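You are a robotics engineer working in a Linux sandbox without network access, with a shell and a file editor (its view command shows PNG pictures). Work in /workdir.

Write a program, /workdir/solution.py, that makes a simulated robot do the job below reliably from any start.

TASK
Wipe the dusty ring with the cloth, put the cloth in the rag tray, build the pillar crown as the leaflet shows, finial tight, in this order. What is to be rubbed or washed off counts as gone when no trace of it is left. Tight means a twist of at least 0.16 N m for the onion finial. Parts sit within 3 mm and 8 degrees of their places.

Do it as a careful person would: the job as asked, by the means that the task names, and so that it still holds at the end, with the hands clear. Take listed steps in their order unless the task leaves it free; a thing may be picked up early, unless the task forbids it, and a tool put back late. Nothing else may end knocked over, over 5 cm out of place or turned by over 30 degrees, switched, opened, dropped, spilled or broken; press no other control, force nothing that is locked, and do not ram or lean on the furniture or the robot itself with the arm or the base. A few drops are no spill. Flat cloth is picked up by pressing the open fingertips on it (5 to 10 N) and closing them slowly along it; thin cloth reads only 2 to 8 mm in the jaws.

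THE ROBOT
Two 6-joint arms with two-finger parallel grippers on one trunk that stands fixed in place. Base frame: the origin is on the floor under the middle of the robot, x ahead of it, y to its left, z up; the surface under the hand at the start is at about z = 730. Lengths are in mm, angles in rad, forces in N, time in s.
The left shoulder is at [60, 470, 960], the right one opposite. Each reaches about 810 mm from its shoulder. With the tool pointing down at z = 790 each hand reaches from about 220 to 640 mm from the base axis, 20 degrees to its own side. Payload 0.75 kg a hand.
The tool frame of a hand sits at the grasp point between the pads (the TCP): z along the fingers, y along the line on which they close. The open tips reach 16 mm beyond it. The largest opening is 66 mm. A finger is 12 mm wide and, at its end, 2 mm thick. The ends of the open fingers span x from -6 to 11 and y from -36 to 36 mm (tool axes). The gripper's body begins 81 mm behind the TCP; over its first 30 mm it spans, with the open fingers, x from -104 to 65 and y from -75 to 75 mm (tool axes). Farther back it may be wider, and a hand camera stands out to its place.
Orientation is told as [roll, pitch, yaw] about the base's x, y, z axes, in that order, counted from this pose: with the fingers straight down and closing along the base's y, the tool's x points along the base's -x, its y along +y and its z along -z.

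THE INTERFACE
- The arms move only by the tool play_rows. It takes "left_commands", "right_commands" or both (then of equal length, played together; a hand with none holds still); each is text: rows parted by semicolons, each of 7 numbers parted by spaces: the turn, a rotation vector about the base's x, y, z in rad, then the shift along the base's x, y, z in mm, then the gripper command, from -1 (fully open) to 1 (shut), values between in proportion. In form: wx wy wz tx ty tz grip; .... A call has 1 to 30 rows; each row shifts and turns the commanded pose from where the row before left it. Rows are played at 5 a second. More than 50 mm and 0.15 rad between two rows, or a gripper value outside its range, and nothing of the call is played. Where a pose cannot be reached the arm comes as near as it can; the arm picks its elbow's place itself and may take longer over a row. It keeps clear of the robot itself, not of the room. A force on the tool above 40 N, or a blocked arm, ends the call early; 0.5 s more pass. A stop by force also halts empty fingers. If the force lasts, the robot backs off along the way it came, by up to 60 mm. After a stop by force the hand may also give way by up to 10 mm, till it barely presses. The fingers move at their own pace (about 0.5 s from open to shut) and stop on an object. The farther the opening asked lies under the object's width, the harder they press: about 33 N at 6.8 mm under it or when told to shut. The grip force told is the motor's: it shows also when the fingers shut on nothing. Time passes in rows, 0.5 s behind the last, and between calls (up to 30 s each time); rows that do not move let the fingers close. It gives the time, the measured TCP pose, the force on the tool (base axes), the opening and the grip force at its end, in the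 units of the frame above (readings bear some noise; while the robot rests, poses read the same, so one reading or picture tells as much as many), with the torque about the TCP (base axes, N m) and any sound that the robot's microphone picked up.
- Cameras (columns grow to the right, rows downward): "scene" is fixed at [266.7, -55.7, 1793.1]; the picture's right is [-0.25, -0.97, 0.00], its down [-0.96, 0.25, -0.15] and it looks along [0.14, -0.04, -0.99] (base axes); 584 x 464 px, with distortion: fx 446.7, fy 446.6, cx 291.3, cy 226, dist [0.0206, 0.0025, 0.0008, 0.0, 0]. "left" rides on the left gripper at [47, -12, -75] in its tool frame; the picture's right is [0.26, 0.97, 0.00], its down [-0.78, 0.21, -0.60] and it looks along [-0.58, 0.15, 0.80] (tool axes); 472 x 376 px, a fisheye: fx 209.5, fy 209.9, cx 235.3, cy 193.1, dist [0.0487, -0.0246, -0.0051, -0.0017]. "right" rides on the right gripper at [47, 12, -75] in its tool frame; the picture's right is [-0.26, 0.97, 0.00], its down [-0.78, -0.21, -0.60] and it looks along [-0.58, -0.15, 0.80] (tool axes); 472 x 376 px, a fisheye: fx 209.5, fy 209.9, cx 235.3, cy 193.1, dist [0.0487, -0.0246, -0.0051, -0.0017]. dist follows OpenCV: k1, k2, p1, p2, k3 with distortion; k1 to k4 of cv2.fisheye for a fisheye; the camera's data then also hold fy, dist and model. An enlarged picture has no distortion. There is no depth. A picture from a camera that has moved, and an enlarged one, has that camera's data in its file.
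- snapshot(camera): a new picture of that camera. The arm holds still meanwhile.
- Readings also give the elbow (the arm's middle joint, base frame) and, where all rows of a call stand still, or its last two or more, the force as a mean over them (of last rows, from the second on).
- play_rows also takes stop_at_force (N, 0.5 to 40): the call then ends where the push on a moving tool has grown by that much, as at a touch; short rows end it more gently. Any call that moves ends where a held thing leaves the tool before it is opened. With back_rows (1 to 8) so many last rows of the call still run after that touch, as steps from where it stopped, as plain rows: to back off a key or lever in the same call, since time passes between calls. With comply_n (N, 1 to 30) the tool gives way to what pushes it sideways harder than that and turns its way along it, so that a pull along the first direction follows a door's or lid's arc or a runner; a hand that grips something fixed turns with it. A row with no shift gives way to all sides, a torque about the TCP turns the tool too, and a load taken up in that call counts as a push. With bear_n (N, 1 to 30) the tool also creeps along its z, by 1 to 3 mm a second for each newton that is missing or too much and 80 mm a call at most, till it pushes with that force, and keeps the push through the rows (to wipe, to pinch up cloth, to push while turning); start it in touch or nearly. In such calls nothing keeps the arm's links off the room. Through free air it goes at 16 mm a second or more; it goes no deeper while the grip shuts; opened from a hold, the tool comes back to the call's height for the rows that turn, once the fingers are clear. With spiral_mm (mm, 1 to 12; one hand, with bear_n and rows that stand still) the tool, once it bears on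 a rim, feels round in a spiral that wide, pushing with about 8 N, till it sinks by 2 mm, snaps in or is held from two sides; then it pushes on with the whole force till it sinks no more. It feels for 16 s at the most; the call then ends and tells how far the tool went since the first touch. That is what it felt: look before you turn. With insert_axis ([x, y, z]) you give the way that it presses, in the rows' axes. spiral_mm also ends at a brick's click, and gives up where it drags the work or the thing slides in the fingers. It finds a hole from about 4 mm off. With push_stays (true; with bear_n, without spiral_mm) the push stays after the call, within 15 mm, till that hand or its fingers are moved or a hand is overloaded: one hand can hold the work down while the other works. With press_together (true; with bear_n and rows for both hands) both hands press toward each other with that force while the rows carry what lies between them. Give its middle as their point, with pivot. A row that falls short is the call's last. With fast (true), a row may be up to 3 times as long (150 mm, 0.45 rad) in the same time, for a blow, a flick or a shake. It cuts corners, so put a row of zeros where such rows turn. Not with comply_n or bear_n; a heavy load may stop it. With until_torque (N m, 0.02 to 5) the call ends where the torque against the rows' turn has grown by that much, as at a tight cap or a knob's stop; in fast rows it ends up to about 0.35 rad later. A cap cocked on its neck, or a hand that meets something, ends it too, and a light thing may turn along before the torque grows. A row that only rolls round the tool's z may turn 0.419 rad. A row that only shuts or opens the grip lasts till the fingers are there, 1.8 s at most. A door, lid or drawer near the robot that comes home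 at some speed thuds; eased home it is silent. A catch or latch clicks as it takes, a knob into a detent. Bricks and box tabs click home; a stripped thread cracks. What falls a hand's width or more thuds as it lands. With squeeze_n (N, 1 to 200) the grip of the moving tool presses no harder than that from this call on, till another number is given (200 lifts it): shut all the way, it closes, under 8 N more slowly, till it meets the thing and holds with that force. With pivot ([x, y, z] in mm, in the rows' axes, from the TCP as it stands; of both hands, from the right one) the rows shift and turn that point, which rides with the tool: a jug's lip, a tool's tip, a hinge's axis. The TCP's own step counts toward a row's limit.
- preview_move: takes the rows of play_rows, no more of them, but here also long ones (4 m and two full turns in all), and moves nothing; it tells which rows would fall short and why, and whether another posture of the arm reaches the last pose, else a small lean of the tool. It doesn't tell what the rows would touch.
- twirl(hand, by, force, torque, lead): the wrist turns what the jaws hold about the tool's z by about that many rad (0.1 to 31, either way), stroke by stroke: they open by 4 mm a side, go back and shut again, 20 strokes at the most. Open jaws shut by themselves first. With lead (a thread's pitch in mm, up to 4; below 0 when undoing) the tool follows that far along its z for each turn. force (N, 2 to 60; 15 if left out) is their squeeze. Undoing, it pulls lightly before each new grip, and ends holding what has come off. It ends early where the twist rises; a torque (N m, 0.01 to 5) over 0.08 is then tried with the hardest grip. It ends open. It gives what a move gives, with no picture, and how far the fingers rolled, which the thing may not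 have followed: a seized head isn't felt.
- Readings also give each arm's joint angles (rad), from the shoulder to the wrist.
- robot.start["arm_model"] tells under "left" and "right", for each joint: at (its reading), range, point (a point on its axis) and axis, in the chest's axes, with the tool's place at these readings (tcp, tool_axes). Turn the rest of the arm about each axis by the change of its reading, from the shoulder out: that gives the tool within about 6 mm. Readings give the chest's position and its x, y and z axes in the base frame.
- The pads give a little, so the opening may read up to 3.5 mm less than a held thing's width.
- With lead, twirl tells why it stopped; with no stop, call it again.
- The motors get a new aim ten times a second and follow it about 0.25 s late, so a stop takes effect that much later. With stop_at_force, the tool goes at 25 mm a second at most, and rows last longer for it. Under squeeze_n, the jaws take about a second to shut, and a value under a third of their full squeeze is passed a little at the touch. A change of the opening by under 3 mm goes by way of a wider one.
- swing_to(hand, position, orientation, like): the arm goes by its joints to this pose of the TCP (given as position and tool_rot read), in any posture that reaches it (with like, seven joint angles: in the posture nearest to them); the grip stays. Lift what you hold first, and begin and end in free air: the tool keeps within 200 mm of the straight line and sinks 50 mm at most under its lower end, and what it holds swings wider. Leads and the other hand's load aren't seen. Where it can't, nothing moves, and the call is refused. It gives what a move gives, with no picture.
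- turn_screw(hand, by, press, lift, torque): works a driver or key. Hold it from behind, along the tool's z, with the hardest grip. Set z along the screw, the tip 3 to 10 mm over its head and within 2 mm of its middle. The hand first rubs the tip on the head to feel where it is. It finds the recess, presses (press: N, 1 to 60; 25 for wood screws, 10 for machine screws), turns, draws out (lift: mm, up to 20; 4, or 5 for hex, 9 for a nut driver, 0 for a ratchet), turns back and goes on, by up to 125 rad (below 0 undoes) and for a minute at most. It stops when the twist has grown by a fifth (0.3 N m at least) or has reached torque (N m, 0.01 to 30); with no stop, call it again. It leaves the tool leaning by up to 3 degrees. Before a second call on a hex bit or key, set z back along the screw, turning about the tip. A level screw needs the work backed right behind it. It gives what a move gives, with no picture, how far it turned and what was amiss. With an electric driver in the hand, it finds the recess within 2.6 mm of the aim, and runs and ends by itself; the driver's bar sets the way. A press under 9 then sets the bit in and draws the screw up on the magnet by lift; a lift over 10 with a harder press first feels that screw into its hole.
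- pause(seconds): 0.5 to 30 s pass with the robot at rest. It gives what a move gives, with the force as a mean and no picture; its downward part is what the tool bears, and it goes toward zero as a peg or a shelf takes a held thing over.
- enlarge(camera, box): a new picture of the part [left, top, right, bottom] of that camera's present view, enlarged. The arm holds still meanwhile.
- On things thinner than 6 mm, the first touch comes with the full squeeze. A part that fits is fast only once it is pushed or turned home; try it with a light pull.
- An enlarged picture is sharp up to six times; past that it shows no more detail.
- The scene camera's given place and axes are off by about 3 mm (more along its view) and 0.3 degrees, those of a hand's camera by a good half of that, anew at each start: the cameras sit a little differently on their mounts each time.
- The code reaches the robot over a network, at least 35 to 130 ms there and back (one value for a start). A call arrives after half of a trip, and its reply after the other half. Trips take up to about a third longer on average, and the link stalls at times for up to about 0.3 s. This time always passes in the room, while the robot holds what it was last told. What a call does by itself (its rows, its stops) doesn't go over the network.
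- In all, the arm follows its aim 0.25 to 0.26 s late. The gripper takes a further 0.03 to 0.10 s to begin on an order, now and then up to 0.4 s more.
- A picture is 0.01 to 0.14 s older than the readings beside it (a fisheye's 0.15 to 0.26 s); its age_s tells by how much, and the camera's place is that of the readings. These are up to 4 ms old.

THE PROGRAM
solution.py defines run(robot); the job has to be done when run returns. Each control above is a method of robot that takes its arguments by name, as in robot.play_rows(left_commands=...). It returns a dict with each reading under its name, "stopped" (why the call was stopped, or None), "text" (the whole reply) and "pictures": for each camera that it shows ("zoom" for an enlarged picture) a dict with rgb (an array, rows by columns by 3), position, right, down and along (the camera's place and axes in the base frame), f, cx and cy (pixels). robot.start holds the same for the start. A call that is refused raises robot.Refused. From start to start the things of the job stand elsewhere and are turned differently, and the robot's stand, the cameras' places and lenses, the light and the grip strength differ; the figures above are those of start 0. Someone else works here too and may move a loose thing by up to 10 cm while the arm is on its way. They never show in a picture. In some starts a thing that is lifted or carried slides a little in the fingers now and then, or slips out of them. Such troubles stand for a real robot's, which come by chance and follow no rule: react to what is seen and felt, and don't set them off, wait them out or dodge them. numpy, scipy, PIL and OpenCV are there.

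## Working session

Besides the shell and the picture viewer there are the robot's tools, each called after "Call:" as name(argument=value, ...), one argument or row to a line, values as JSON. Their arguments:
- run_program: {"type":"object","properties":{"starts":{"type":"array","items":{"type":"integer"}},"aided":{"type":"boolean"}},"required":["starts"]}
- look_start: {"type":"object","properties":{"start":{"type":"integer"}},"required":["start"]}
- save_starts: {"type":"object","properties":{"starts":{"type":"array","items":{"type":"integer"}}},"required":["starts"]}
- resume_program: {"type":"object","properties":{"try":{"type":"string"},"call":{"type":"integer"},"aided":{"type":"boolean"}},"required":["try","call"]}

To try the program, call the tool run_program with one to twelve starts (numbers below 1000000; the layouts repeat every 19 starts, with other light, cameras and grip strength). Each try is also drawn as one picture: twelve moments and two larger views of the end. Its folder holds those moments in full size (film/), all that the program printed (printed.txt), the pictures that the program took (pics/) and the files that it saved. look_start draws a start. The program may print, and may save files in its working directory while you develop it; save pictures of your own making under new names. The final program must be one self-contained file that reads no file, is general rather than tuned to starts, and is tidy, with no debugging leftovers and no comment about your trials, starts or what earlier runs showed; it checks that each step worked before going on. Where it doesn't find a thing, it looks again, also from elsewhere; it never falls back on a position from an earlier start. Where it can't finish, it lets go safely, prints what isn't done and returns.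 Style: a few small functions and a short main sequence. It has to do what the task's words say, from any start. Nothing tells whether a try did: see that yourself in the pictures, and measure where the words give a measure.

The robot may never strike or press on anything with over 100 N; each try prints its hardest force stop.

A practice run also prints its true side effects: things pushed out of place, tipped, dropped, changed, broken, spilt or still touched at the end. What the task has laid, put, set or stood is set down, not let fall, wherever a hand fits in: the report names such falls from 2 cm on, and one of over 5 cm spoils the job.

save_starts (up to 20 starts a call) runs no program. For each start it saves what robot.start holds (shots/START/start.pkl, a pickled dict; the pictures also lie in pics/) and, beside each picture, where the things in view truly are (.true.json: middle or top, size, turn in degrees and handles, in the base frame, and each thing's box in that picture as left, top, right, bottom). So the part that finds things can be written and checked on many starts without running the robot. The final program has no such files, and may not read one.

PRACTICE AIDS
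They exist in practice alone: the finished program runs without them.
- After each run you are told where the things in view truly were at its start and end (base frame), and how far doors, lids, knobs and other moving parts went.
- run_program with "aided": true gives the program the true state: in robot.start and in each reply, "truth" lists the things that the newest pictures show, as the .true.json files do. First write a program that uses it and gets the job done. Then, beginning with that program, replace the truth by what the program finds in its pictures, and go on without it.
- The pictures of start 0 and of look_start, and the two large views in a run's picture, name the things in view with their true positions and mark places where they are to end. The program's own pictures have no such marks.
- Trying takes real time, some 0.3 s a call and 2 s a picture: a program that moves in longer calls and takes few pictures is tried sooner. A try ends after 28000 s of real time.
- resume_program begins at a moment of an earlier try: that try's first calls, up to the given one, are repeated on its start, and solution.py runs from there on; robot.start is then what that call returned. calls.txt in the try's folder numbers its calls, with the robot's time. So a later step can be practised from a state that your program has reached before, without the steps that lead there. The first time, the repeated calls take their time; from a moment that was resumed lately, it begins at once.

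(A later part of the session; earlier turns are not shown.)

```bash
cd /workdir && cat src/e_survey.py src/f_plan.py
```

```text
# ---------------------------------------------------------------- the bench and what is on it

PARK = np.array([-0.7, -0.3, 2.0, 0, 1.4, 0])
LOOKOUTS = np.array([[0.15, -0.4, 2.28, 0.86, 0.74, 1.74], [0.59, -0.22, 2.06, 0.0, 1.13, 0.24],
                     [0.23, 0.42, 1.43, 0.91, 1.7, -0.19], [0.69, 0.36, 1.26, 0.0, 1.49, -2.1],
                     [1.3, 0.38, 1.42, -1.09, 1.3, -1.07]])
CELL = 2.5
MAP = np.stack(np.meshgrid(np.arange(120, 800, CELL), np.arange(-700, 700, CELL), [0.0], indexing='ij'), -1)[:, :, 0]
Block = namedtuple('Block', 'centre size yaw radius top')


def gap_to(block, points):
    """Level distance of points from a rounded block, negative inside."""
    d = np.abs(((points - block.centre) @ turn(UP * block.yaw))[..., :2]) - np.array(block.size) / 2
    return norm(np.maximum(d, 0)) + np.minimum(d.max(-1), 0) - block.radius


def box_corners(block, bottom):
    flat = corners(level(block.centre), np.add(block.size, 2 * block.radius), block.yaw)
    return np.vstack([flat + UP * bottom, flat + UP * block.top])


class Part:
    """A piece of the crown. Its pose is in the base frame, or in the tool frame of its holder."""

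    def __init__(self, name, *shapes):
        self.name, self.shapes = name, shapes  # the way up that the leaflet shows, then the other
        self.solid = shapes[0]  # the way up that it is
        self.pose = self.holder = None
        self.fitted = False

    def block(self):
        p, R = self.pose
        lean = norm(R[:2, 2])
        top = max(p[2], p[2] + R[2, 2] * self.solid.height) + lean * self.solid.radius
        return Block(p + R[:, 2] * self.solid.height / 2, (0, 0), 0, self.solid.radius + lean * self.solid.height / 2, top)


class Bench:
    """The robot's arms and all that it knows of the table."""

    def __init__(self, robot):
        self.robot = robot
        self.left, self.right = self.arms = Arm(robot, 'left'), Arm(robot, 'right')
        self.rings = [Part('dusty ring', WIDE_RING, WIDE_CUP), Part('first band', BAND), Part('globe', GLOBE),
                      Part('second band', BAND), Part('bright ring', NARROW_CUP, NARROW_RING)]
        self.rings[-1].solid = NARROW_RING
        self.finial = Part('finial', FINIAL)
        self.parts = self.rings + [self.finial]
        self.board = self.tray = self.plate = self.cloth = self.cloth_holder = self.cloth_home = self.scene_pose = None
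        self.wiped = self.stowed = False

    def loose(self):
        return [part for part in self.parts if part.pose and not part.holder]

    def missing(self):
        return [part for part in self.parts if not part.pose and not part.fitted]

    def load(self, arm):
        """Points round what a hand holds, in its tool axes."""
        cloth = [cuboid((-85, 85), (-35, 35), (0, 70))] * (self.cloth_holder is arm)
        return cloth + [place_points(part.pose, part.solid.hull) for part in self.parts if part.holder is arm]

    def stack_height(self):
        return COLLAR + sum(part.solid.height for part in self.rings if part.fitted)

    def column(self):
        """The pillar, and what sits on it."""
        blocks, top = [Block(self.plate.centre, (0, 0), 0, 12.5, BOARD + STUD_TOP)], BOARD + COLLAR
        for part in self.parts:
            if part.fitted:
                top += part.solid.height
                blocks.append(blocks[0]._replace(radius=part.solid.radius, top=top))
        return blocks

    def stack(self, bare=False):
        """The pillar with the rings on it, or only its bare length, as one solid whose heights count from the board."""
        section, z = [], COLLAR
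        for part in self.rings:
            if part.fitted:
                section += [(r, z + h) for r, h in part.solid.profile()]
                z += part.solid.height
        z = min(z, PILLAR_TOP - 2.5)
        section = [] if bare else [(r, h) for r, h in section if h <= z or r > 20]
        section += [(12.5, z), (12.5, PILLAR_TOP - 2.1), (10.4, PILLAR_TOP), (3.9, PILLAR_TOP), (3.9, STUD_TOP - 1.5), (2.9, STUD_TOP)]
        return Solid([(0, section[0][1]), *section, (0, STUD_TOP)], 0, 0.8)

    def surface(self, place):
        return BOARD if gap_to(self.board, place) < 30 else TABLE

    def move_plate(self, place):
        self.plate = self.plate._replace(centre=level(place))

    def zoom(self, views, place, radius):
        place = level(place, BOARD + 15)
        view = min(views, key=lambda v: norm(level(v.eye - place)) + 1000 * (not v.shows(v.project(place))))
        return view.enlarge(self.robot, place + grid(radius - 5, radius - 5, EX, EY))


def overhead(views, z):
    """The map of the table in the colours of the nearest view that shows each place at height z; black if none does."""
    colours, nearest = np.zeros(MAP.shape), np.full(MAP.shape[:2], np.inf)
    for view in views:
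        u, distance = view.project(MAP + UP * z), norm(MAP - level(view.eye))
        better = view.shows(u) & (distance < nearest)
        colours[better], nearest[better] = sample(view.smooth, u[better]) * 300 / view.exposure(), distance[better]
    return colours


def tint(colours, a, b):
    return (colours[..., a] - colours[..., b]) / (colours.sum(-1) + 40)


def disc(diameter):
    return cv2.getStructuringElement(cv2.MORPH_ELLIPSE, (int(diameter / CELL) | 1,) * 2)


def best_cover(votes, size, yaws, top):
    """The mean vote under the best placed rectangle of that size on the map, and the rectangle."""
    around, found = grid(norm(size) // (2 * CELL) * CELL, CELL, EY, EX), []
    for yaw in np.radians(yaws):
        inside = np.float32(gap_to(Block(np.zeros(3), size, yaw, 0, top), around) < 0).reshape(int(len(around) ** 0.5), -1)
        cover = cv2.filter2D(np.float32(votes), -1, inside / inside.sum(), borderType=cv2.BORDER_CONSTANT)
        cover = cv2.GaussianBlur(cover, (0, 0), 2)
        found.append((cover.max(), Block(MAP.reshape(-1, 3)[cover.argmax()], size, yaw, 0, top)))
    return max(found, key=lambda f: f[0])


def find_board(bench, scene):
    """Fit the board's outline; its known size also corrects the scene camera's pose."""
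    colours = overhead([scene], BOARD)
    rough = best_cover(1.0 * (tint(colours, 1, 0) > 0.015) - (tint(colours, 0, 1) > 0.04), BOARD_SIZE, range(70, 111, 2), BOARD)[1]

    def camera(x):
        return scene.eye + x[3:6], turn(x[6:]) @ scene.axes

    def pixels(x, view, points):
        return view.project(level(rough.centre + x[:3], BOARD) + points @ turn(UP * (rough.yaw + x[2])).T, camera(x))

    x, share = match([scene], lambda x, view: polygon(corners(np.zeros(3), BOARD_SIZE, 0), 60), pixels,
                     [20, 20, 0.05, 1, 1, 4, 0.003, 0.003, 0.001], [12, 8, 4, 2, 2], View.board_edges)
    if share > 0.25:
        bench.board = Block(level(rough.centre + x[:3]), BOARD_SIZE, rough.yaw + x[2], 0, BOARD)
        bench.scene_pose = camera(x)


def pale_cells(bench, colours):
    """The cells of the map, short of the leaflet, that are as pale as the cloth."""
    outside = gap_to(bench.board, MAP)
    near = (outside < 350) & (np.abs(MAP[..., 0] - bench.board.centre[0]) < BOARD_SIZE[1] / 2 + 20)
    wood = np.median(colours[near & (outside > 0) & (outside < 200) & (tint(colours, 0, 2) > 0.08)], 0)
    pale = np.uint8(near & (colours[..., 2] > 1.3 * wood[2]) & (colours[..., 0] > 0.9 * wood[0]))
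    return cv2.morphologyEx(cv2.morphologyEx(pale, cv2.MORPH_CLOSE, disc(25)), cv2.MORPH_OPEN, disc(30))


def find_tray(bench, views):
    colours = overhead(views, BOARD + 20)
    yellow, green = tint(colours, 1, 2) > 0.14, tint(colours, 1, 0) > 0.015
    share, tray = best_cover(np.maximum(yellow, 0.5 * pale_cells(bench, colours)) - green, TRAY_SIZE, range(0, 90, 2), BOARD + 25)
    return tray if share > 0.55 else None


def find_cloth(bench, views):
    labels = cv2.connectedComponents(pale_cells(bench, overhead(views, BOARD + 10)))[1]
    patch = MAP[labels == 1 + np.bincount(labels.ravel(), minlength=2)[1:].argmax()]
    if len(patch) * CELL ** 2 < 5500:
        return None
    _, size, degrees = cv2.minAreaRect(np.float32(patch[:, :2]))
    return Block(patch.mean(0), size, np.radians(degrees), 0, bench.surface(patch.mean(0)) + 35)


def find_plate(bench, views):
    colours = overhead(views, BOARD + 10)
    grey = (tint(colours, 1, 0) < 0.015) & (tint(colours, 0, 2) < 0.11) & (colours.sum(-1) > 0) & (gap_to(bench.board, MAP) < 0)
    rough = best_cover(grey, PLATE_SIZE, range(0, 90, 10), BOARD + 10)[1].centre
    view, shifts = bench.zoom(views, rough, 115), grid(30, 1.5, EX, EY)

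    def rim(yaw):
        return polygon(corners(level(rough, BOARD + 9), np.subtract(PLATE_SIZE, 2), yaw), 16)

    pillar = posed_outline(bench.stack(), upright(rough), view.eye)
    yaws = np.radians(np.arange(0, 90, 2))
    scores = np.array([evidence(view, *rim(yaw), shifts)[0] for yaw in yaws]) + evidence(view, *pillar, shifts)[0]
    yaw, shift = np.unravel_index(scores.argmax(), scores.shape)
    return Block(rough + shifts[shift], PLATE_SIZE, yaws[yaw], 0, BOARD + 10) if scores.max() > 12 else None


def odd_spots(bench, views, count):
    """Places on and beside the board that have neither its colour nor the table's."""
    colours = overhead(views, BOARD + 15)
    outside, warmth = gap_to(bench.board, MAP), tint(colours, 0, 2)
    near = (colours.sum(-1) > 0) & (outside < 130) & (np.abs(MAP[..., 0] - bench.board.centre[0]) < BOARD_SIZE[1] / 2 - 4)
    wooden = np.abs(warmth - np.median(warmth[near & (outside > 20)])) < 0.06
    odd, spots = near & (tint(colours, 1, 0) < 0.015) & ~(wooden & (outside > -12)), []
    while len(spots) < count:
        cover = cv2.GaussianBlur(cv2.filter2D(np.float32(odd), -1, np.float32(disc(42)) / disc(42).sum()), (0, 0), 3)
        if cover.max() < 0.16:
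            break
        spots.append(MAP.reshape(-1, 3)[cover.argmax()])
        odd &= norm(MAP - spots[-1]) > 46
    return spots


def rest_poses(bench, solid, place):
    """The ways in which a part may stand near a place: on the board, on the table, or tilted over the edge."""
    outside = gap_to(bench.board, place)
    poses = [(level(place, z), np.eye(3)) for z, fits in ((BOARD, outside < 15), (TABLE, outside > 5)) if fits]
    if -15 < outside < 45:
        outward = unit(np.array([gap_to(bench.board, place + d) - outside for d in np.eye(3)]))
        poses += [(level(place, TABLE + solid.radius * np.sin(a)), turn(np.cross(UP, outward) * a)) for a in (0.28, 0.42)]
    return poses


def finish_of(view, pose):
    """What the part at a pose seems to be covered with: brass, dust or bare steel."""
    colours = sample(view.smooth, view.project(place_points(pose, np.array([heading(a) * 16 + UP * 18 for a in range(0, 360, 15)]))))
    if np.median(tint(colours, 0, 2)) > 0.17:
        return 'brass'
    return 'dust' if np.median(colours.sum(1)) > 1.35 * view.exposure() else 'steel'


def find_parts(bench, views, parts):
    """Tell parts apart by fitting each one's shape at each odd spot."""
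    finishes = {BAND: 'brass', WIDE_RING: 'steel' if bench.wiped else 'dust'}
    sightings, merits = [], []
    for spot in odd_spots(bench, views, len(parts) + 3) if parts else ():
        view = bench.zoom(views, spot, 85)
        fits = {solid: locate(view, solid, rest_poses(bench, solid, spot), grid(24, 1.2, EX, EY), [2, 2, 1, 0.03, 0.03, 0.03], tries=2)
                for solid in {part.solid for part in parts}}
        finish = finish_of(view, max(fits.values(), key=lambda fit: fit.quality).pose)
        sightings.append(fits)
        merits.append([fits[part.solid].quality - 0.12 * (finish != finishes.get(part.solid, 'steel')) for part in parts])
    if merits:
        for i, j in zip(*linear_sum_assignment(np.maximum(merits, 0.2), maximize=True)):
            if merits[i][j] > 0.25:
                parts[j].pose = sightings[i][parts[j].solid].pose


def calibrate(bench, arm):
    """Find the arm's joint offsets and its camera's seat from pictures of the board."""
    readings = {}
    for q in [*LOOKOUTS, overview(arm)]:
        arm.swing(q)
        readings[arm.look()] = arm.q
    arm.swing(PARK)
    rim = polygon(box_corners(bench.board, BOARD)[:4], 40)
    spread = np.r_[[0.04] * 6, [6.0] * 3, [1.0] * 3, [0.003] * 3, 3.0]
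    arm.errors, share = match(list(readings), lambda x, view: rim,
                              lambda x, view, points: view.project(points, arm.camera(readings[view], x)),
                              spread, [40, 30, 20, 10, 5, 3, 2], View.board_edges)
    if share < 0.3:
        raise Trouble('the %s camera does not make out the board' % arm.side)


def overview(arm, x=380, y=170):
    """A posture from which the hand's camera sees its side of the table."""
    return arm.solve(np.array([x, y * arm.sign, 1080]), tool(0, 0))


def past_hand(bench, arm):
    """The hand camera's view without the fingers and what they hold."""
    view = arm.look()
    for points in fingers(arm.width) + bench.load(arm):
        view.hide(place_points(arm.pose(), points), 2)
    return view


def viewpoints(bench):
    """Views of the whole table, from one place after another."""
    for spot in ((380, 170), None, (440, 330), (320, 130)):
        for arm in bench.arms:
            arm.opening = 0
            arm.swing(overview(arm, *spot) if spot else PARK)
        if spot:
            yield [past_hand(bench, arm) for arm in bench.arms]
        else:
            yield [View(bench.robot.snapshot(camera='scene')['pictures']['scene'], bench.scene_pose)]


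def mask(views, *blocks):
    for view in views:
        for block in filter(None, blocks):
            view.hide(box_corners(block._replace(radius=block.radius + 4), BOARD))


def survey(bench):
    """Find everything on the table anew; a part that stays out of sight is left without a pose."""
    tray = cloth = plate = None
    for part in bench.loose():
        part.pose = None
    for views in viewpoints(bench):
        tray, cloth = tray or find_tray(bench, views), cloth or find_cloth(bench, views)
        mask(views, tray, cloth)
        plate = plate or find_plate(bench, views)
        if tray and plate and (cloth or bench.cloth_holder or bench.stowed):
            bench.tray, bench.cloth, bench.plate = tray, cloth, plate
            mask(views, plate, *bench.column(), *(part.block() for part in bench.loose()))
            find_parts(bench, views, bench.missing())
            if not bench.missing():
                return
    if not (plate and bench.plate is plate):
        raise Trouble('the tray, the cloth or the pillar is not in sight')

# ---------------------------------------------------------------- finding room for the hands

Stance = namedtuple('Stance', 'cost arm hold rotation')
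BUILD_TILTS, ANY_TILTS = (45, 41, 50), (0, 20, 35, 50)


def cost_of(plan):
    return plan[0]


def obstacles(bench, skip=(), pillar=True):
    behind = bench.board.centre + EX * (BOARD_SIZE[1] / 2 + 200)
    leaflet = [Block(behind + EX * back, (400, 2000), 0, 0, top) for back, top in ((25, 800), (45, 900), (75, 1000))]
    trunk = Block(np.zeros(3), (400, 1400), 0, 0, 845)
    parts = [part.block() for part in bench.loose() if part not in skip]
    built = [bench.plate, *bench.column()] * pillar
    return [block for block in (trunk, *leaflet, bench.tray, bench.cloth, *built, *parts) if block]


def clearance(blocks, points):
    return min(np.maximum(gap_to(block, points), points[:, 2] - block.top).min() for block in blocks)


def strain(q):
    """How near a posture is to the arm's limits; infinite beyond them."""
    if q is None:
        return np.inf
    span = (UPPER_ARM + FOREARM) * np.cos((q[2] - ELBOW_BEND) / 2)
    if span > 580 or q[2] > 2.9 or not 0.33 < q[4] < 2.1 or abs(q[3]) > 2.5 or abs(q[5]) > 2.9:
        return np.inf
    return (max(span - 510, 0) / 25) ** 2 + (max(0.65 - q[4], 0) / 0.2) ** 2 + (q[3] / 1.1) ** 2 + (q[5] / 2) ** 2


def ideal_hold(pinch, tilt):
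    """The pose, in the tool's axes, of a part pinched at that height by fingers that lean by tilt against its axis."""
    R = tool(0, tilt).T
    return (PINCH if tilt else UP * 4) - R[:, 2] * pinch, R


def opening_for(part):
    return min(2 * part.solid.radius + 18, WIDE_OPEN)


def aim(stance, pose):
    """The tool's pose, turned about as in a stance, with which the held part has that pose."""
    R = align(stance.rotation @ stance.hold[1][:, 2], pose[1][:, 2]) @ stance.rotation
    return pose[0] - R @ stance.hold[0], R


def best_stance(bench, arm, pose, holds, opening, blocks, shift=UP * 50, yaws=range(0, 360, 10), back=0):
    """The easiest way for a hand to be at a part that has this pose, to go on by shift, and to draw back."""
    best, hand = Stance(np.inf, arm, None, None), np.vstack(fingers(opening) + PALM)
    for rank, hold in enumerate(holds):
        for yaw in np.radians(yaws):
            p, R = compose((pose[0], pose[1] @ turn(UP * yaw)), invert(hold))
            q = arm.solve(p, R)
            cost = 0.3 * rank + max(strain(q), strain(arm.solve(p + shift, R)))
            if cost < best.cost:
                points = arm.body(q, hand)
                room = clearance(blocks, np.vstack([points, points + shift / 2, points + shift - level(R[:, 2]) * back]))
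                if room > 5 and clearance([bench.board], points) > 0 and points[:, 2].min() > TABLE:
                    best = min(best, Stance(cost + (max(20 - room, 0) / 6) ** 2, arm, hold, R), key=cost_of)
    return best


def grasp_for(bench, arm, part, tilts, pose=None):
    holds = [ideal_hold(part.solid.pinch, tilt) for tilt in tilts]
    return best_stance(bench, arm, pose or part.pose, holds, opening_for(part), obstacles(bench, [part]))


def easiest_grasp(bench, part):
    return min(grasp_for(bench, arm, part, ANY_TILTS).cost for arm in bench.arms)


def travel(bench, arm, goal):
    """Take an arm to a posture, arching over whatever stands between."""
    if goal is None:
        raise Trouble('out of reach of the %s hand' % arm.side)
    blocks = obstacles(bench) + [bench.board._replace(radius=300)]
    hand = np.vstack(fingers(max(arm.opening, arm.width)) + PALM + bench.load(arm))

    def room(path):
        return np.array([clearance(blocks, arm.body(q, hand)) for q in path])

    def shortfall(path):
        gone = np.cumsum(norm(np.diff([arm.pose(q)[0] for q in [arm.q, *path]], axis=0)))
        ends = room([arm.q, goal]) - 2
        needed = np.minimum(25, np.minimum(ends[0] + 0.2 * gone, ends[1] + 0.2 * (gone[-1] - gone)))
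        return max(0, (needed - room(path)).max())

    def route(lift, step=1):
        stops = [arm.q, *(raised(arm, q, lift) for q in (arm.q, goal)), goal]
        return [q for a, b in zip(stops, stops[1:]) if norm(a - b) > 1e-3 for q in arm.joint_path(a, b, step)] or [goal]

    arm.follow(route(min((0, 840, 880, 920, 960, 1000, 1050), key=lambda lift: shortfall(route(lift, 0.4)))))


def raised(arm, q, height):
    """A posture with the tool above its place at q, at least at that height, drawn in where the arm is too short."""
    p, R = arm.pose(q)
    if p[2] >= height:
        return q
    inward = unit(level(arm.shoulder - p))
    postures = [arm.solve(level(p, height) + inward * d, R) for d in (0, 15, 30, 50, -30)]
    return next((found for found in postures if strain(found) < max(strain(q) + 1, 6)), q - np.eye(6)[1] * (height - p[2]) / 500)


def take_turn(bench, arm):
    """Clear the way for one arm by parking the other."""
    for other in bench.arms:
        if other is not arm and np.abs(other.q - PARK).max() > 0.1:
            travel(bench, other, PARK)
```

```bash
cd /workdir && cat src/g_handle.py src/h_build.py
```

```text
# ---------------------------------------------------------------- picking and placing

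def sharpen(robot, view, solid, guesses, spread, frame=np.eye(3), focus=None):
    """Refine the guessed poses in an enlarged picture and return the best."""
    view = view.enlarge(robot, place_points(guesses[0], solid.hull if focus is None else focus))
    return max((refine(view, solid, pose, spread, frame, (10, 7, 5, 3, 3)) for pose in guesses), key=lambda f: f.score).pose


def sight(view, name, solid, pose, reach, lean=0.01):
    """The exact pose of something that is expected within reach of a pose."""
    guesses = [above(pose, dz) for dz in (0, -3, 3)[:1 + 2 * (reach > 5)]]
    found = locate(view, solid, guesses, grid(reach, 0.7, EX, EY), [2, 2, 2, lean, lean, lean])
    if found.quality < 0.2:
        raise Trouble('the %s is not where it was' % name)
    return found.pose


def swung(part, pose, axis, most, step):
    """A pose and its neighbours, turned by up to so many degrees about the line on which the part is pinched."""
    p, R = pose
    pinch = p + R[:, 2] * part.solid.pinch
    swings = [turn(axis * np.radians(a)) for a in sorted(np.arange(-most, most + 1, step), key=abs)]
    return [(pinch + S @ (p - pinch), S @ R) for S in swings]


def check_hold(part, view):
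    """See how a part now sits between the fingers; tells whether it could be made out."""
    arm = part.holder
    if not arm.grips():
        raise Trouble('the %s has slipped out of the fingers' % part.name)
    pose, axes = compose(arm.pose(), part.pose), arm.pose()[1]
    for reach, swing in ((5, 10), (14, 60)):
        shifts = (grid(reach, 1, axes[:, 0], axes[:, 2]) + grid(1, 1, axes[:, 1])[:, None]).reshape(-1, 3)
        found = locate(view, part.solid, swung(part, pose, axes[:, 1], swing, 5), shifts, [2, 1, 2, 0.02, 0.1, 0.02], axes)
        if found.quality > 0.2:
            break
    if found.quality > 0.1:
        pose = sharpen(arm.robot, view, part.solid, swung(part, found.pose, axes[:, 1], 9, 3), [1, 1, 1, 0.015, 0.04, 0.015], axes)
        part.pose = compose(invert(arm.pose()), pose)
    return found.quality > 0.1


def close_on(part, arm, pose):
    """Shut the fingers on a part at a pose, which centres it between them."""
    p, R = compose(invert(arm.pose()), pose)
    arm.grip(0)
    if not arm.grips():
        raise Trouble('the fingers did not close on the %s' % part.name)
    part.pose, part.holder = (p - EY * (p + R[:, 2] * part.solid.pinch), R), arm


def pick(bench, part, stance):
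    """Look at a part from above, go down round it, close the fingers and lift it."""
    arm, rise = stance.arm, part.solid.height + 22
    take_turn(bench, arm)
    arm.opening = opening_for(part)
    travel(bench, arm, arm.solve(*aim(stance, above(part.pose, rise))))
    lean = 0.01 if part.pose[1][2, 2] > 0.99 else 0.06
    for reach, height in ((16, rise - 12), (4, 0)):
        view = arm.look()
        part.pose = sight(view, part.name, part.solid, part.pose, reach, lean)
        if not height:
            part.pose = sharpen(bench.robot, view, part.solid, [part.pose], [2, 2, 2, lean, lean, lean])
        arm.move(*aim(stance, above(part.pose, height)), step=7)
    close_on(part, arm, part.pose)
    arm.shift(UP * 30)
    check_hold(part, arm.look())


def let_go(part, pose, rise):
    arm = part.holder
    arm.grip(opening_for(part))
    part.pose, part.holder = pose, None
    arm.shift(UP * rise)


def set_down(bench, part, place):
    arm, pose = part.holder, upright(place)
    stance = best_stance(bench, arm, pose, [part.pose], opening_for(part), obstacles(bench))
    if stance.hold is None:
        raise Trouble('no room to set the %s down' % part.name)
    take_turn(bench, arm)
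    travel(bench, arm, arm.solve(*aim(stance, above(pose, 25))))
    check_hold(part, arm.look())
    arm.move(*aim(stance._replace(hold=part.pose), above(pose, 5)), step=6)
    arm.press(3)
    let_go(part, pose, part.solid.height + 25)


def free_places(bench, part, avoid=()):
    """Places on the board with room for a part."""
    places = bench.board.centre + grid(280, 25, EX, EY)
    room = np.min([gap_to(block, places) for block in [*obstacles(bench, [part]), *avoid]], 0) - part.solid.radius
    return places[(room > 20) & (gap_to(bench.board, places) < -part.solid.radius - 12)]


def best_place(bench, part, grasps, tilt, avoid=()):
    """The best of some grasps, and where to set the part down with it for the left hand to pick it up at this tilt."""
    places = [(grasp_for(bench, bench.left, part, [tilt], upright(place)).cost, place) for place in free_places(bench, part, avoid)]
    best = np.inf, None, None
    for later, place in sorted(places, key=cost_of):
        for grasp in grasps:
            if later + grasp.cost < best[0]:
                drop = best_stance(bench, grasp.arm, upright(place), [grasp.hold], opening_for(part), obstacles(bench, [part]))
                best = min(best, (later + grasp.cost + drop.cost, grasp, place), key=cost_of)
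    if best[1] is None:
        raise Trouble('no way to bring the %s to the left hand' % part.name)
    return best[1:]


def put_aside(bench, part):
    """Set a held part down where the left hand can pick it up."""
    tilt = 0 if part is bench.finial else BUILD_TILTS[0]
    set_down(bench, part, best_place(bench, part, [Stance(0, part.holder, part.pose, None)], tilt)[1])


def relay(bench, part, tilt, avoid=()):
    """Carry a part to where the left hand can pick it up at this tilt."""
    grasps = [grasp_for(bench, arm, part, [lean]) for arm in bench.arms for lean in ANY_TILTS]
    grasp, place = best_place(bench, part, grasps, tilt, avoid)
    pick(bench, part, grasp)
    set_down(bench, part, place)


def fetch(bench, part, tilts):
    """Get a part into the left hand, by way of another place if need be."""
    if part.holder:
        return
    if not part.pose:
        raise Trouble('the %s is not in sight' % part.name)
    if grasp_for(bench, bench.left, part, tilts).cost > 9:
        relay(bench, part, tilts[0])
    stance = grasp_for(bench, bench.left, part, tilts)
    if stance.hold is None:
        raise Trouble('no room to grasp the %s' % part.name)
    pick(bench, part, stance)


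def facing(bench, pose, distance, tilt=0):
    """The right hand's pose on the axis of a presented ring, with its fingers across those of the left."""
    axis = pose[1][:, 2]
    across = unit(np.cross(axis, bench.left.pose()[1][:, 1]))
    R = np.array([np.cross(across, axis), across, axis]).T @ turn(-EY * np.radians(tilt))
    return pose[0] - axis * distance - R @ PINCH, R


def present(bench, ring, tilt=0):
    """Hold a ring up in the left hand, underside toward the right hand; returns its pose as the right hand sees it."""
    left, right = bench.arms
    fetch(bench, ring, BUILD_TILTS)
    postures = [left.solve(np.array([390.0, 0, z]), tool(-100, 90, 150)) for z in (930, 980, 1040)]
    travel(bench, left, max(postures, key=lambda q: min(clearance(obstacles(bench), left.body(q, np.vstack(PALM))), 25)))
    p, R = pose = compose(left.pose(), ring.pose)
    right.opening = WIDE_OPEN
    travel(bench, right, right.solve(*facing(bench, pose, 90, tilt)))
    right.move(*facing(bench, pose, 40, tilt))
    found = locate(right.look(), ring.solid, [(p + R[:, 2] * d, R) for d in (0, -4, 4, -8, 8)],
                   grid(16, 0.8, *R.T[:2]), [3, 3, 3, 0.03, 0.03, 0.03])
    if found.quality < 0.2:
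        raise Trouble('the right hand does not see the %s' % ring.name)
    return found.pose


def flip(bench, ring):
    """If a ring stands the wrong way up, turn it over by passing it to the right hand, which sets it down."""
    left, right = bench.arms
    if ring.solid is ring.shapes[0]:
        return
    pose = present(bench, ring, 30)
    right.move(*facing(bench, pose, -5, 30), step=6)
    close_on(ring, right, pose)
    ring.solid, ring.pose = ring.shapes[0], compose(ring.pose, (UP * ring.solid.height, turn(EX * np.pi)))
    left.grip(WIDE_OPEN)
    left.shift(-left.pose()[1][:, 2] * 70)
    check_hold(ring, right.look())
    put_aside(bench, ring)


# ---------------------------------------------------------------- building

BUILD_REACH, SCREW_REACH = 665, 525  # from the left shoulder to the pillar
WRIST_END = 2.85
TIGHT, ROLL_FRICTION = 0.16, 0.06  # N m


def sweep(bench, shift):
    """The ground that the plate passes over in a slide, or None if it would leave the board or meet the tray."""
    swept = [bench.plate._replace(centre=bench.plate.centre + shift * t, radius=8) for t in np.linspace(0.1, 1, 10)]
    rims = np.array([polygon(box_corners(block, BOARD)[:4], 6)[0] for block in swept])
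    return swept if gap_to(bench.board, rims[-1]).max() < 5 and gap_to(bench.tray, rims).min() > 5 else None


def in_the_way(bench, swept):
    return [part for part in bench.loose() if min(gap_to(block, part.block().centre) for block in swept) < part.block().radius]


def hemming(bench, place, parts):
    """How much the plate, in that place, would hinder the hands from getting at these parts."""
    trial = copy(bench)
    trial.parts = [part for part in bench.parts if part.fitted]
    trial.move_plate(place)
    return sum(np.clip(easiest_grasp(trial, part) - 4, 0, 20) for part in parts if norm(level(part.pose[0] - place)) < 250)


def plan_slide(bench, reach):
    """The best stance at the pillar, the shift that brings it within reach, and the ground that the plate sweeps."""
    place, slides, best = bench.plate.centre, [], (np.inf, None, None, None)
    removal = {part: 3 + easiest_grasp(bench, part) for part in bench.loose()}
    for shift in grid(312, 12, EX, EY):
        distance = norm(level(place + shift - bench.left.shoulder))
        swept = SCREW_REACH - 25 < distance < reach - 5 and sweep(bench, shift)
        if swept:
            blockers = in_the_way(bench, swept)
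            effort = norm(shift) / 60 + 3 * (distance > SCREW_REACH) + max(distance - 620, 0) / 12
            slides.append((effort + sum(map(removal.get, blockers)), shift, swept, blockers))
    for effort, shift, swept, blockers in sorted(slides, key=cost_of)[:150]:
        if effort + 1 < best[0]:
            effort += hemming(bench, place + shift, [part for part in bench.loose() if part not in blockers])
            blocks = obstacles(bench, blockers, pillar=False)
            for arm in bench.arms:
                stance = best_stance(bench, arm, upright(place), [ideal_hold(74, 58), ideal_hold(74, 68)], WIDE_OPEN, blocks, shift, back=60)
                best = min(best, (effort + stance.cost, stance, shift, swept), key=cost_of)
    if best[1] is None:
        raise Trouble('no way to slide the plate within reach')
    return best[1:]


def slide_plate(bench, reach):
    """If the pillar is too far from the left shoulder, take hold of it and slide its plate nearer."""
    while norm(level(bench.plate.centre - bench.left.shoulder)) > reach + 8:
        stance, shift, swept = plan_slide(bench, reach)
        blockers = in_the_way(bench, swept)
        if blockers:
            relay(bench, blockers[0], BUILD_TILTS[0], swept)
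            continue
        arm, back = stance.arm, -55 * unit(level(stance.rotation[:, 2]))
        take_turn(bench, arm)
        arm.opening = WIDE_OPEN
        travel(bench, arm, arm.solve(aim(stance, upright(bench.plate.centre))[0] + back + UP * 30, stance.rotation))
        p = aim(stance, upright(sight_stack(bench, arm, 16)[0]))[0]
        arm.move(p + back * 0.7, step=10)
        arm.move(p, step=8)
        arm.grip(0)
        if not arm.grips():
            raise Trouble('the fingers did not close on the pillar')
        start = arm.pose()[0]
        arm.shift(shift, 8)
        bench.move_plate(bench.plate.centre + arm.pose()[0] - start)
        arm.grip(WIDE_OPEN)
        arm.shift(back + UP * 20)
        sight_stack(bench, arm, 16)


def sight_stack(bench, arm, reach, view=None):
    """Note where the pillar stands; returns the pose of its foot."""
    foot = sight(view or past_hand(bench, arm), 'pillar', bench.stack(), upright(bench.plate.centre), reach, 0.003)
    bench.move_plate(foot[0])
    return foot


def line_up(bench, part, seat, aside):
    """Hold a part over the pillar, or aside from it, and look at both; returns the stance and the pillar's foot."""
    arm, hover = part.holder, STUD_TOP + 16
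    stance = best_stance(bench, arm, upright(bench.plate.centre, BOARD + seat), [part.pose], opening_for(part),
                         obstacles(bench, pillar=False), UP * (hover - seat))
    if stance.hold is None:
        raise Trouble('the pillar is out of reach')
    take_turn(bench, arm)
    p, R = aim(stance, upright(bench.plate.centre, BOARD + hover))
    travel(bench, arm, arm.solve(p - R[:, 0] * aside, R))
    view = arm.look()
    if not check_hold(part, view):
        raise Trouble('the %s has shifted in the fingers' % part.name)
    view.hide(place_points(compose(arm.pose(), part.pose), part.solid.hull))
    foot = sharpen(bench.robot, view, bench.stack(part is not bench.finial), [sight_stack(bench, arm, 14, view)],
                   [2, 2, 2, 0.006, 0.006, 0.006], focus=cuboid((-25, 25), (-25, 25), (PILLAR_TOP - 25, STUD_TOP)))
    return stance._replace(hold=part.pose), foot


def along(pose, height):
    return compose(pose, (UP * height, np.eye(3)))


def height_over(part, foot):
    return compose(part.holder.pose(), part.pose)[0][2] - foot[0][2]


def feel_down(part, stance, foot, entry, depth):
    """Lower a held part to where its hole begins and on by depth, feeling round for the way if it meets a rim."""
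    arm = part.holder
    for height in (18, 11, 4):
        arm.move(*aim(stance, along(foot, entry + height)), step=4)
    arm.press(5)
    if height_over(part, foot) > entry - depth:
        arm.press(6, spiral_mm=4)
        arm.press(11)
    if height_over(part, foot) > entry - depth:
        raise Trouble('the %s does not go on' % part.name)


def thread(bench, ring):
    """Lower the held ring over the pillar to its seat."""
    arm, seat = ring.holder, bench.stack_height()
    stance, foot = line_up(bench, ring, seat, 0)
    feel_down(ring, stance, foot, PILLAR_TOP - ring.solid.bore, 9)
    if height_over(ring, foot) > seat + 12:
        arm.shift(UP * (seat + 8 - height_over(ring, foot)), 8)
    arm.press(7)
    say('seat', height_over(ring, foot) - seat)
    if height_over(ring, foot) > seat + 8:
        raise Trouble('the %s sticks on the pillar' % ring.name)
    ring.fitted = True
    let_go(ring, None, ring.solid.height + 20)


def fit(bench, ring):
    """Put the next ring on the pillar."""
    slide_plate(bench, BUILD_REACH)
    flip(bench, ring)
    fetch(bench, ring, BUILD_TILTS)
    thread(bench, ring)


def roll_to(arm, goal, **options):
    """Turn the wrist's last joint alone; tells whether it met with resistance."""
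    arm.play(arm.rows([arm.q] * 3, slack=True))
    rows = arm.rows(np.linspace(arm.q, np.r_[arm.q[:5], goal], int(abs(goal - arm.q[5]) / 0.145) + 2)[1:])
    return any(arm.play(rows[first:first + 30], **options) or -arm.effort[5] > 0.2 for first in range(0, len(rows), 30))


def start_finial(bench, finial):
    """Set the finial on the stud and turn it until the thread has caught."""
    arm = bench.left
    fetch(bench, finial, [0])
    stance, foot = line_up(bench, finial, PILLAR_TOP, 48)
    feel_down(finial, stance, foot, STUD_TOP, 1.5)
    say('height', height_over(finial, foot))
    roll_to(arm, -WRIST_END, bear_n=3, until_torque=0.1)
    say('height', height_over(finial, foot))
    finial.fitted, finial.holder, finial.pose = True, None, None


def sight_finial(bench):
    """Where the finial's base is on the stud."""
    view = past_hand(bench, bench.left)
    base = sight(view, 'finial', FINIAL, upright(bench.plate.centre, BOARD + PILLAR_TOP + 4), 8, 0.003)[0]
    bench.move_plate(base)
    return base


def regrip(bench, squeeze, height):
    """Let go of the finial, wind the wrist back, and take hold again squarely on its axis."""
    arm = bench.left
    arm.grip(WIDE_OPEN)
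    arm.swing(np.r_[arm.q[:5], WRIST_END])
    R = arm.pose()[1]
    arm.move(sight_finial(bench) + UP * height, align(R[:, 2], -UP) @ R, step=3)
    arm.grip(0, squeeze_n=squeeze)
    if not arm.grips():
        raise Trouble('the fingers did not close on the finial')


def cinch(bench):
    """Bear on the finial's flange, so that the plate stays put, and turn in small steps; returns the twist reached."""
    arm, twists = bench.left, [0, 0]
    regrip(bench, 4, 28)
    arm.press(10, 15)
    arm.grip(0, squeeze_n=200)
    while len(twists) < 26 and twists[-1] < 2.3 * TIGHT and np.mean(twists[-2:]) < 1.6 * TIGHT:
        arm.play(np.outer([1, 0, 0], [0, 0, -0.04, 0, 0, 0]), bear_n=10)
        twists.append(-arm.effort[5] - ROLL_FRICTION)
        say('cinch', '%.3f %.3f' % (arm.q[5], -arm.effort[5]), arm.pose()[0], arm.width)
    return np.mean(twists[-2:])


def tighten(bench):
    """Screw the finial home, stroke by stroke."""
    arm = bench.left
    for _ in range(12):
        regrip(bench, 10, 33)
        met = roll_to(arm, -WRIST_END, until_torque=0.08)
        say('rolled', met, '%.3f %.3f' % (arm.q[5], -arm.effort[5]), arm.pose()[0], arm.width)
        if met and cinch(bench) > 1.2 * TIGHT:
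            arm.grip(WIDE_OPEN)
            return arm.shift(UP * 60)
    raise Trouble('the finial does not get tight')


def crown(bench, finial):
    """Put the finial on, unless it is on already, and tighten it."""
    slide_plate(bench, SCREW_REACH)
    if finial.fitted:
        base = level(bench.plate.centre, BOARD + PILLAR_TOP)
        stance = best_stance(bench, bench.left, (base, np.eye(3)), [ideal_hold(56, 0)], WIDE_OPEN, obstacles(bench, pillar=False))
        bench.left.opening = WIDE_OPEN
        travel(bench, bench.left, bench.left.solve(base + UP * 60, stance.rotation))
    else:
        start_finial(bench, finial)
    tighten(bench)
```

```bash
cd /workdir && cat src/i_cloth.py src/j_main.py dev/harness.py dev/z8.py dev/mk.sh
```

```text
# ---------------------------------------------------------------- the cloth

def check_cloth(arm):
    if not 0.8 < arm.width < 15:
        raise Trouble('the cloth is not in the fingers')


def over(arm, place, z):
    """The pose of a hand that points down at a place from that height."""
    return level(place, z), tool(np.degrees(np.arctan2(*(place - arm.shoulder)[1::-1])), 0)


def pick_cloth(bench):
    """Press the open fingertips on the cloth, close them along it and lift it."""
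    arm = bench.right
    if not bench.cloth:
        raise Trouble('the cloth is not in sight')
    arm.opening = WIDE_OPEN
    travel(bench, arm, arm.solve(*over(arm, bench.cloth.centre, 1000)))
    place = (find_cloth(bench, [past_hand(bench, arm)]) or bench.cloth).centre
    say('cloth', bench.cloth.centre, place)
    travel(bench, arm, arm.solve(*over(arm, place, bench.surface(place) + 90)))
    arm.look()
    arm.move(level(place, bench.surface(place) + 34), step=12)
    arm.look()
    arm.rest(9, bear_n=6)
    arm.play([np.zeros(6)] * 8, np.linspace(WIDE_OPEN, 0, 8), bear_n=6)
    arm.shift(UP * 160, 25)
    check_cloth(arm)
    bench.cloth_home = bench.cloth_home or bench.cloth
    bench.cloth, bench.cloth_holder = None, arm


def lay_cloth(bench, bed):
    """Lay the held cloth along a diagonal of the tray or of its old place."""
    arm = bench.right
    pose = level(bed.centre, bench.surface(bed.centre) + 22), turn(UP * bed.yaw)
    holds = [(UP * 16, tool(0, tilt).T) for tilt in (0, 12, 24)]
    blocks = [block for block in obstacles(bench) if block is not bed]
    stance = best_stance(bench, arm, pose, holds, WIDE_OPEN, blocks, UP * 80, range(45, 360, 90))
    if stance.hold is None:
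        raise Trouble('no room to lay the cloth down')
    take_turn(bench, arm)
    travel(bench, arm, arm.solve(*aim(stance, above(pose, 90))))
    check_cloth(arm)
    arm.move(*aim(stance, pose), step=12)
    arm.grip(WIDE_OPEN)
    bench.cloth_holder = None
    arm.shift(UP * 110, 20)


def sheen(ring):
    """How strongly the held ring's side mirrors its surroundings; dust blurs that."""
    arm = ring.holder
    view = arm.look()
    check_hold(ring, view)
    pose = compose(arm.pose(), ring.pose)
    view = view.enlarge(arm.robot, place_points(pose, ring.solid.hull))
    eye = place_points(invert(pose), view.eye)
    arcs = [[heading(np.degrees(np.arctan2(eye[1], eye[0])) + a) * r + UP * z for a in range(-54, 55, 3)]
            for r, z in ((30, 4), (30, 8), (25.8, 15), (21.3, 21))]
    shades = np.log(sample(view.smooth, view.project(place_points(pose, np.array(arcs)))).mean(-1) + 10)
    return np.abs(np.diff(shades, 2)).mean()


def rub(bench, pose):
    """Push the cloth into the presented ring, circle it round a few times, and draw it back."""
    right = bench.right
    right.move(*facing(bench, pose, -7))
    circles = [30 * min(1, k / 3, (30 - k) / 2) * pose[1] @ heading(36 * k) for k in range(31)]
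    stopped = right.play(np.c_[np.zeros((30, 3)), np.diff(circles, axis=0)])
    right.move(*facing(bench, pose, 100), step=25)
    check_cloth(right)
    bench.left.rest(1)


def wipe(bench, ring):
    """Rub the ring, which the left hand holds, until it shines, and then once more."""
    left, right = bench.arms
    flip(bench, ring)
    pose = present(bench, ring)
    offset = pose[0] - compose(left.pose(), ring.pose)[0]
    right.move(*facing(bench, pose, 100))
    pick_cloth(bench)
    travel(bench, right, right.solve(*facing(bench, pose, 100)))
    shines = [sheen(ring)]
    while len(shines) < 4 or min(shines[-2:]) < 0.12:
        if len(shines) > 8:
            raise Trouble('the dust does not come off')
        p, R = compose(left.pose(), ring.pose)
        rub(bench, (p + offset, R))
        shines.append(sheen(ring))
    say('shines', np.round(np.array(shines) * 100))
    bench.wiped = True


def in_tray(bench):
    return bench.cloth and gap_to(bench.tray, bench.cloth.centre) < -45


def stow_cloth(bench):
    """Lay the cloth in the tray and see that it lies there."""
    arm = bench.right
    if not in_tray(bench):
        if not bench.cloth_holder:
            pick_cloth(bench)
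        lay_cloth(bench, bench.tray)
        travel(bench, arm, raised(arm, arm.q, 1040))
        views = [past_hand(bench, arm)]
        say('tray', bench.tray.centre, find_tray(bench, views), find_cloth(bench, views))
        bench.tray, bench.cloth = find_tray(bench, views) or bench.tray, find_cloth(bench, views)
    if not in_tray(bench):
        raise Trouble('the cloth does not lie in the tray')
    bench.stowed = True


# ---------------------------------------------------------------- the job

def prepare(bench):
    """Find the board, calibrate both arms on it and find the things of the job."""
    find_board(bench, View(bench.robot.start['pictures']['scene']))
    bench.right.swing(PARK)
    if not bench.board:
        bench.left.swing(PARK)
        find_board(bench, View(bench.robot.snapshot(camera='scene')['pictures']['scene']))
    if not bench.board:
        raise Trouble('the board is not in sight')
    for arm in bench.arms:
        calibrate(bench, arm)
    survey(bench)


def get_clear(bench):
    """Note what has slipped out of the fingers, and take both hands up out of the way."""
    left, right = bench.arms
    for arm in bench.arms:
        arm.rest(2, squeeze_n=200)
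    for part in bench.parts:
        if part.holder and not part.holder.grips():
            part.holder = part.pose = None
    if right.width < 0.8:
        bench.cloth_holder = None
    for arm in (right, left):
        if not bench.load(arm):
            arm.grip(WIDE_OPEN)
        if norm(left.pose()[0] - right.pose()[0]) < 120:
            arm.shift(-arm.pose()[1][:, 2] * 70)
        if arm.pose()[0][2] < 940:
            arm.move(*arm.pose(raised(arm, arm.q, 940)), step=12)
        travel(bench, arm, overview(arm))


def take_stock(bench):
    """Get clear, find everything anew and put down what the hands still hold."""
    get_clear(bench)
    if bench.cloth_holder and not bench.wiped:
        lay_cloth(bench, bench.cloth_home)
        travel(bench, bench.right, overview(bench.right))
    survey(bench)
    for part in bench.parts:
        if part.holder:
            put_aside(bench, part)


def persist(bench, step, *things):
    """Try a step until it works, taking stock after each failure."""
    for attempt in range(6):
        try:
            if attempt:
                take_stock(bench)
            return step(bench, *things)
        except (Trouble, bench.robot.Refused) as trouble:
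            reason = trouble
    raise Trouble(reason)


def withdraw(bench):
    """Put down whatever is still held and park both arms."""
    get_clear(bench)
    for part in bench.parts:
        if part.holder:
            put_aside(bench, part)
    if bench.cloth_holder:
        lay_cloth(bench, bench.cloth_home)
    for arm in bench.arms:
        travel(bench, arm, PARK)


def run(robot):
    bench = Bench(robot)
    steps = [('bring the pillar within reach', slide_plate, BUILD_REACH),
             ('wipe the dusty ring', wipe, bench.rings[0]),
             ('put the cloth in the tray', stow_cloth),
             *[('fit the ' + ring.name, fit, ring) for ring in bench.rings],
             ('screw on the finial', crown, bench.finial)]
    try:
        prepare(bench)
        while steps:
            persist(bench, *steps[0][1:])
            steps.pop(0)
    except (Trouble, robot.Refused) as trouble:
        print('Gave up, as %s. Not done: %s.' % (trouble, ', '.join(step[0] for step in steps)))
    try:
        if bench.plate:
            withdraw(bench)
    except (Trouble, robot.Refused) as trouble:
        print('The hands are not put away, as %s.' % trouble)
# ---- dev harness
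import pickle,time,os,traceback
np.set_printoptions(precision=1,suppress=True,linewidth=200)
class Rec:
    def __init__(s,r): s.r=r; s.Refused=r.Refused; s.start=r.start; s.log=[]; s.t=0; s.truth=[]
    def __getattr__(s,n):
        def f(**k):
            o=getattr(s.r,n)(**k)
            s.log.append((n,k,o)); s.t=o.get('t',s.t)
            if o.get('truth') and n=='snapshot': s.truth=o['truth']
            if o.get('stopped'): say('STOP',o['stopped'])
            for l in o.get('text','').split('\n'):
                if l and n=='play_rows' and not l.startswith(('left','right','chest','t:','stopped')): say('TEXT',l)
            if n in('twirl',): say(k,[l for l in o['text'].split('\n') if not l.startswith(('right_','chest'))])
            return o
        return f
RB=[None]; DEPTH=[0]; T0=time.time()
def say(*a):
    open('log.txt','a').write('%4d %5.0f '%(len(RB[0].log),RB[0].t)+'  '*DEPTH[0]+' '.join(str(x) for x in a)+'\n')
def _overlay(view,solid,pose,tag):
    im=cv2.resize(view.rgb[...,::-1].astype(np.uint8),None,fx=2,fy=2,interpolation=cv2.INTER_CUBIC)
    for u in view.project(posed_outline(solid,pose,view.eye)[0]):
        if view.shows(u): cv2.circle(im,(int(round(u[0]*2+.5)),int(round(u[1]*2+.5))),1,(255,0,255),-1)
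    cv2.imwrite('ov_%03d_%s.jpg'%(len(RB[0].log),tag),im)
_locate=locate
def locate(view,solid,guesses,*a,**k):
    r=_locate(view,solid,guesses,*a,**k)
    if view.fisheye or k.get('tries',3)!=2:
        tag='r%dh%d'%(solid.radius,solid.height)
        ax=r.pose[1][:,2]
        say('fit',tag,'q%.2f'%r.quality,r.pose[0],'moved',r.pose[0]-guesses[0][0],'lean',np.degrees(ax[:2]),_true(solid,r.pose)); _overlay(view,solid,r.pose,tag)
    return r
def _wrap(name):
    g=globals()[name]
    def f(*a,**k):
        say(name,*[getattr(x,'name',None) or getattr(x,'side',None) or ('cost %.1f %s tilt %.0f az %.0f'%(x.cost,x.arm.side,angle(x.rotation[:,2],-UP),np.degrees(np.arctan2(-x.rotation[1,0],-x.rotation[0,0]))) if isinstance(x,Stance) else x if isinstance(x,(np.ndarray,int,float)) else '') for x in a[1:]]); DEPTH[0]+=1
        try: return g(*a,**k)
        except Trouble as e: say('TROUBLE',e); raise
        finally: DEPTH[0]-=1
    globals()[name]=f
for _n in 'survey calibrate pick set_down relay thread slide_plate wipe pick_cloth stow_cloth flip start_finial tighten take_stock present fit crown lay_cloth withdraw'.split():
    if _n in globals(): _wrap(_n)
def _wm(name):
    g=getattr(Arm,name)
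    def f(self,p,*a,**k):
        n=len(RB[0].log); g(self,p,*a,**k); say(name,self.side[0],p,'err',self.pose()[0]-p,'calls',len(RB[0].log)-n,'E',self.effort,'w',self.width)
    setattr(Arm,name,f)
_wm('move')
def _true(solid,pose):
    c=pose[0]+pose[1][:,2]*(74.5 if solid.height==149 else solid.height/2)
    T=[t for t in RB[0].truth if 'centre' in t and 'size' in t and (solid.height==149)==('plate' in t['name']) and abs(t['size'][2]-solid.height)<3]
    if not T: return ''
    t=min(T,key=lambda t:norm(c-t['centre'])); return 'vs true %s tilt %s'%(c-t['centre'],t.get('tilt'))
def sharpen(robot,view,solid,guesses,spread,frame=np.eye(3),focus=None):
    pose=guesses[0]; view=view.enlarge(robot,place_points(pose,solid.hull if focus is None else focus))
    r=max((refine(view,solid,g,spread,frame,(10,7,5,3,3)) for g in guesses),key=lambda f:f.score); tag='Zr%dh%d'%(solid.radius,solid.height)
    say(' zoom q%.2f'%r.quality,r.pose[0],'moved',r.pose[0]-pose[0],'lean',np.degrees(r.pose[1][:2,2]),_true(solid,r.pose)); _overlay(view,solid,r.pose,tag)
    return r.pose
_press=Arm.press
def _pr(self,*a,**k):
    p=self.pose()[0]; r=_press(self,*a,**k); say('press',a[0],k,'went',self.pose()[0]-p,'E',self.effort,'w',self.width,[l for l in RB[0].log[-1][2]['text'].split('\n') if not l.startswith(('left','right','chest','t:','stopped'))]); return r
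Arm.press=_pr
def dev(robot,main):
    RB[0]=robot=Rec(robot)
    try: main(robot)
    except Trouble as e: print('TROUBLE',e)
    except Exception as e: say(traceback.format_exc()); print('CRASH',repr(e))
    finally: pickle.dump((robot.start,robot.log),open('rec.pkl','wb')); say('end; real %.0f s'%(time.time()-T0))
_run=run
def begin(robot):
    b=Bench(robot); prepare(b); return b
def run(robot): dev(robot,_run)
#!/bin/bash
cat /workdir/src/[a-y]_*.py "$@" > /workdir/solution.py
```

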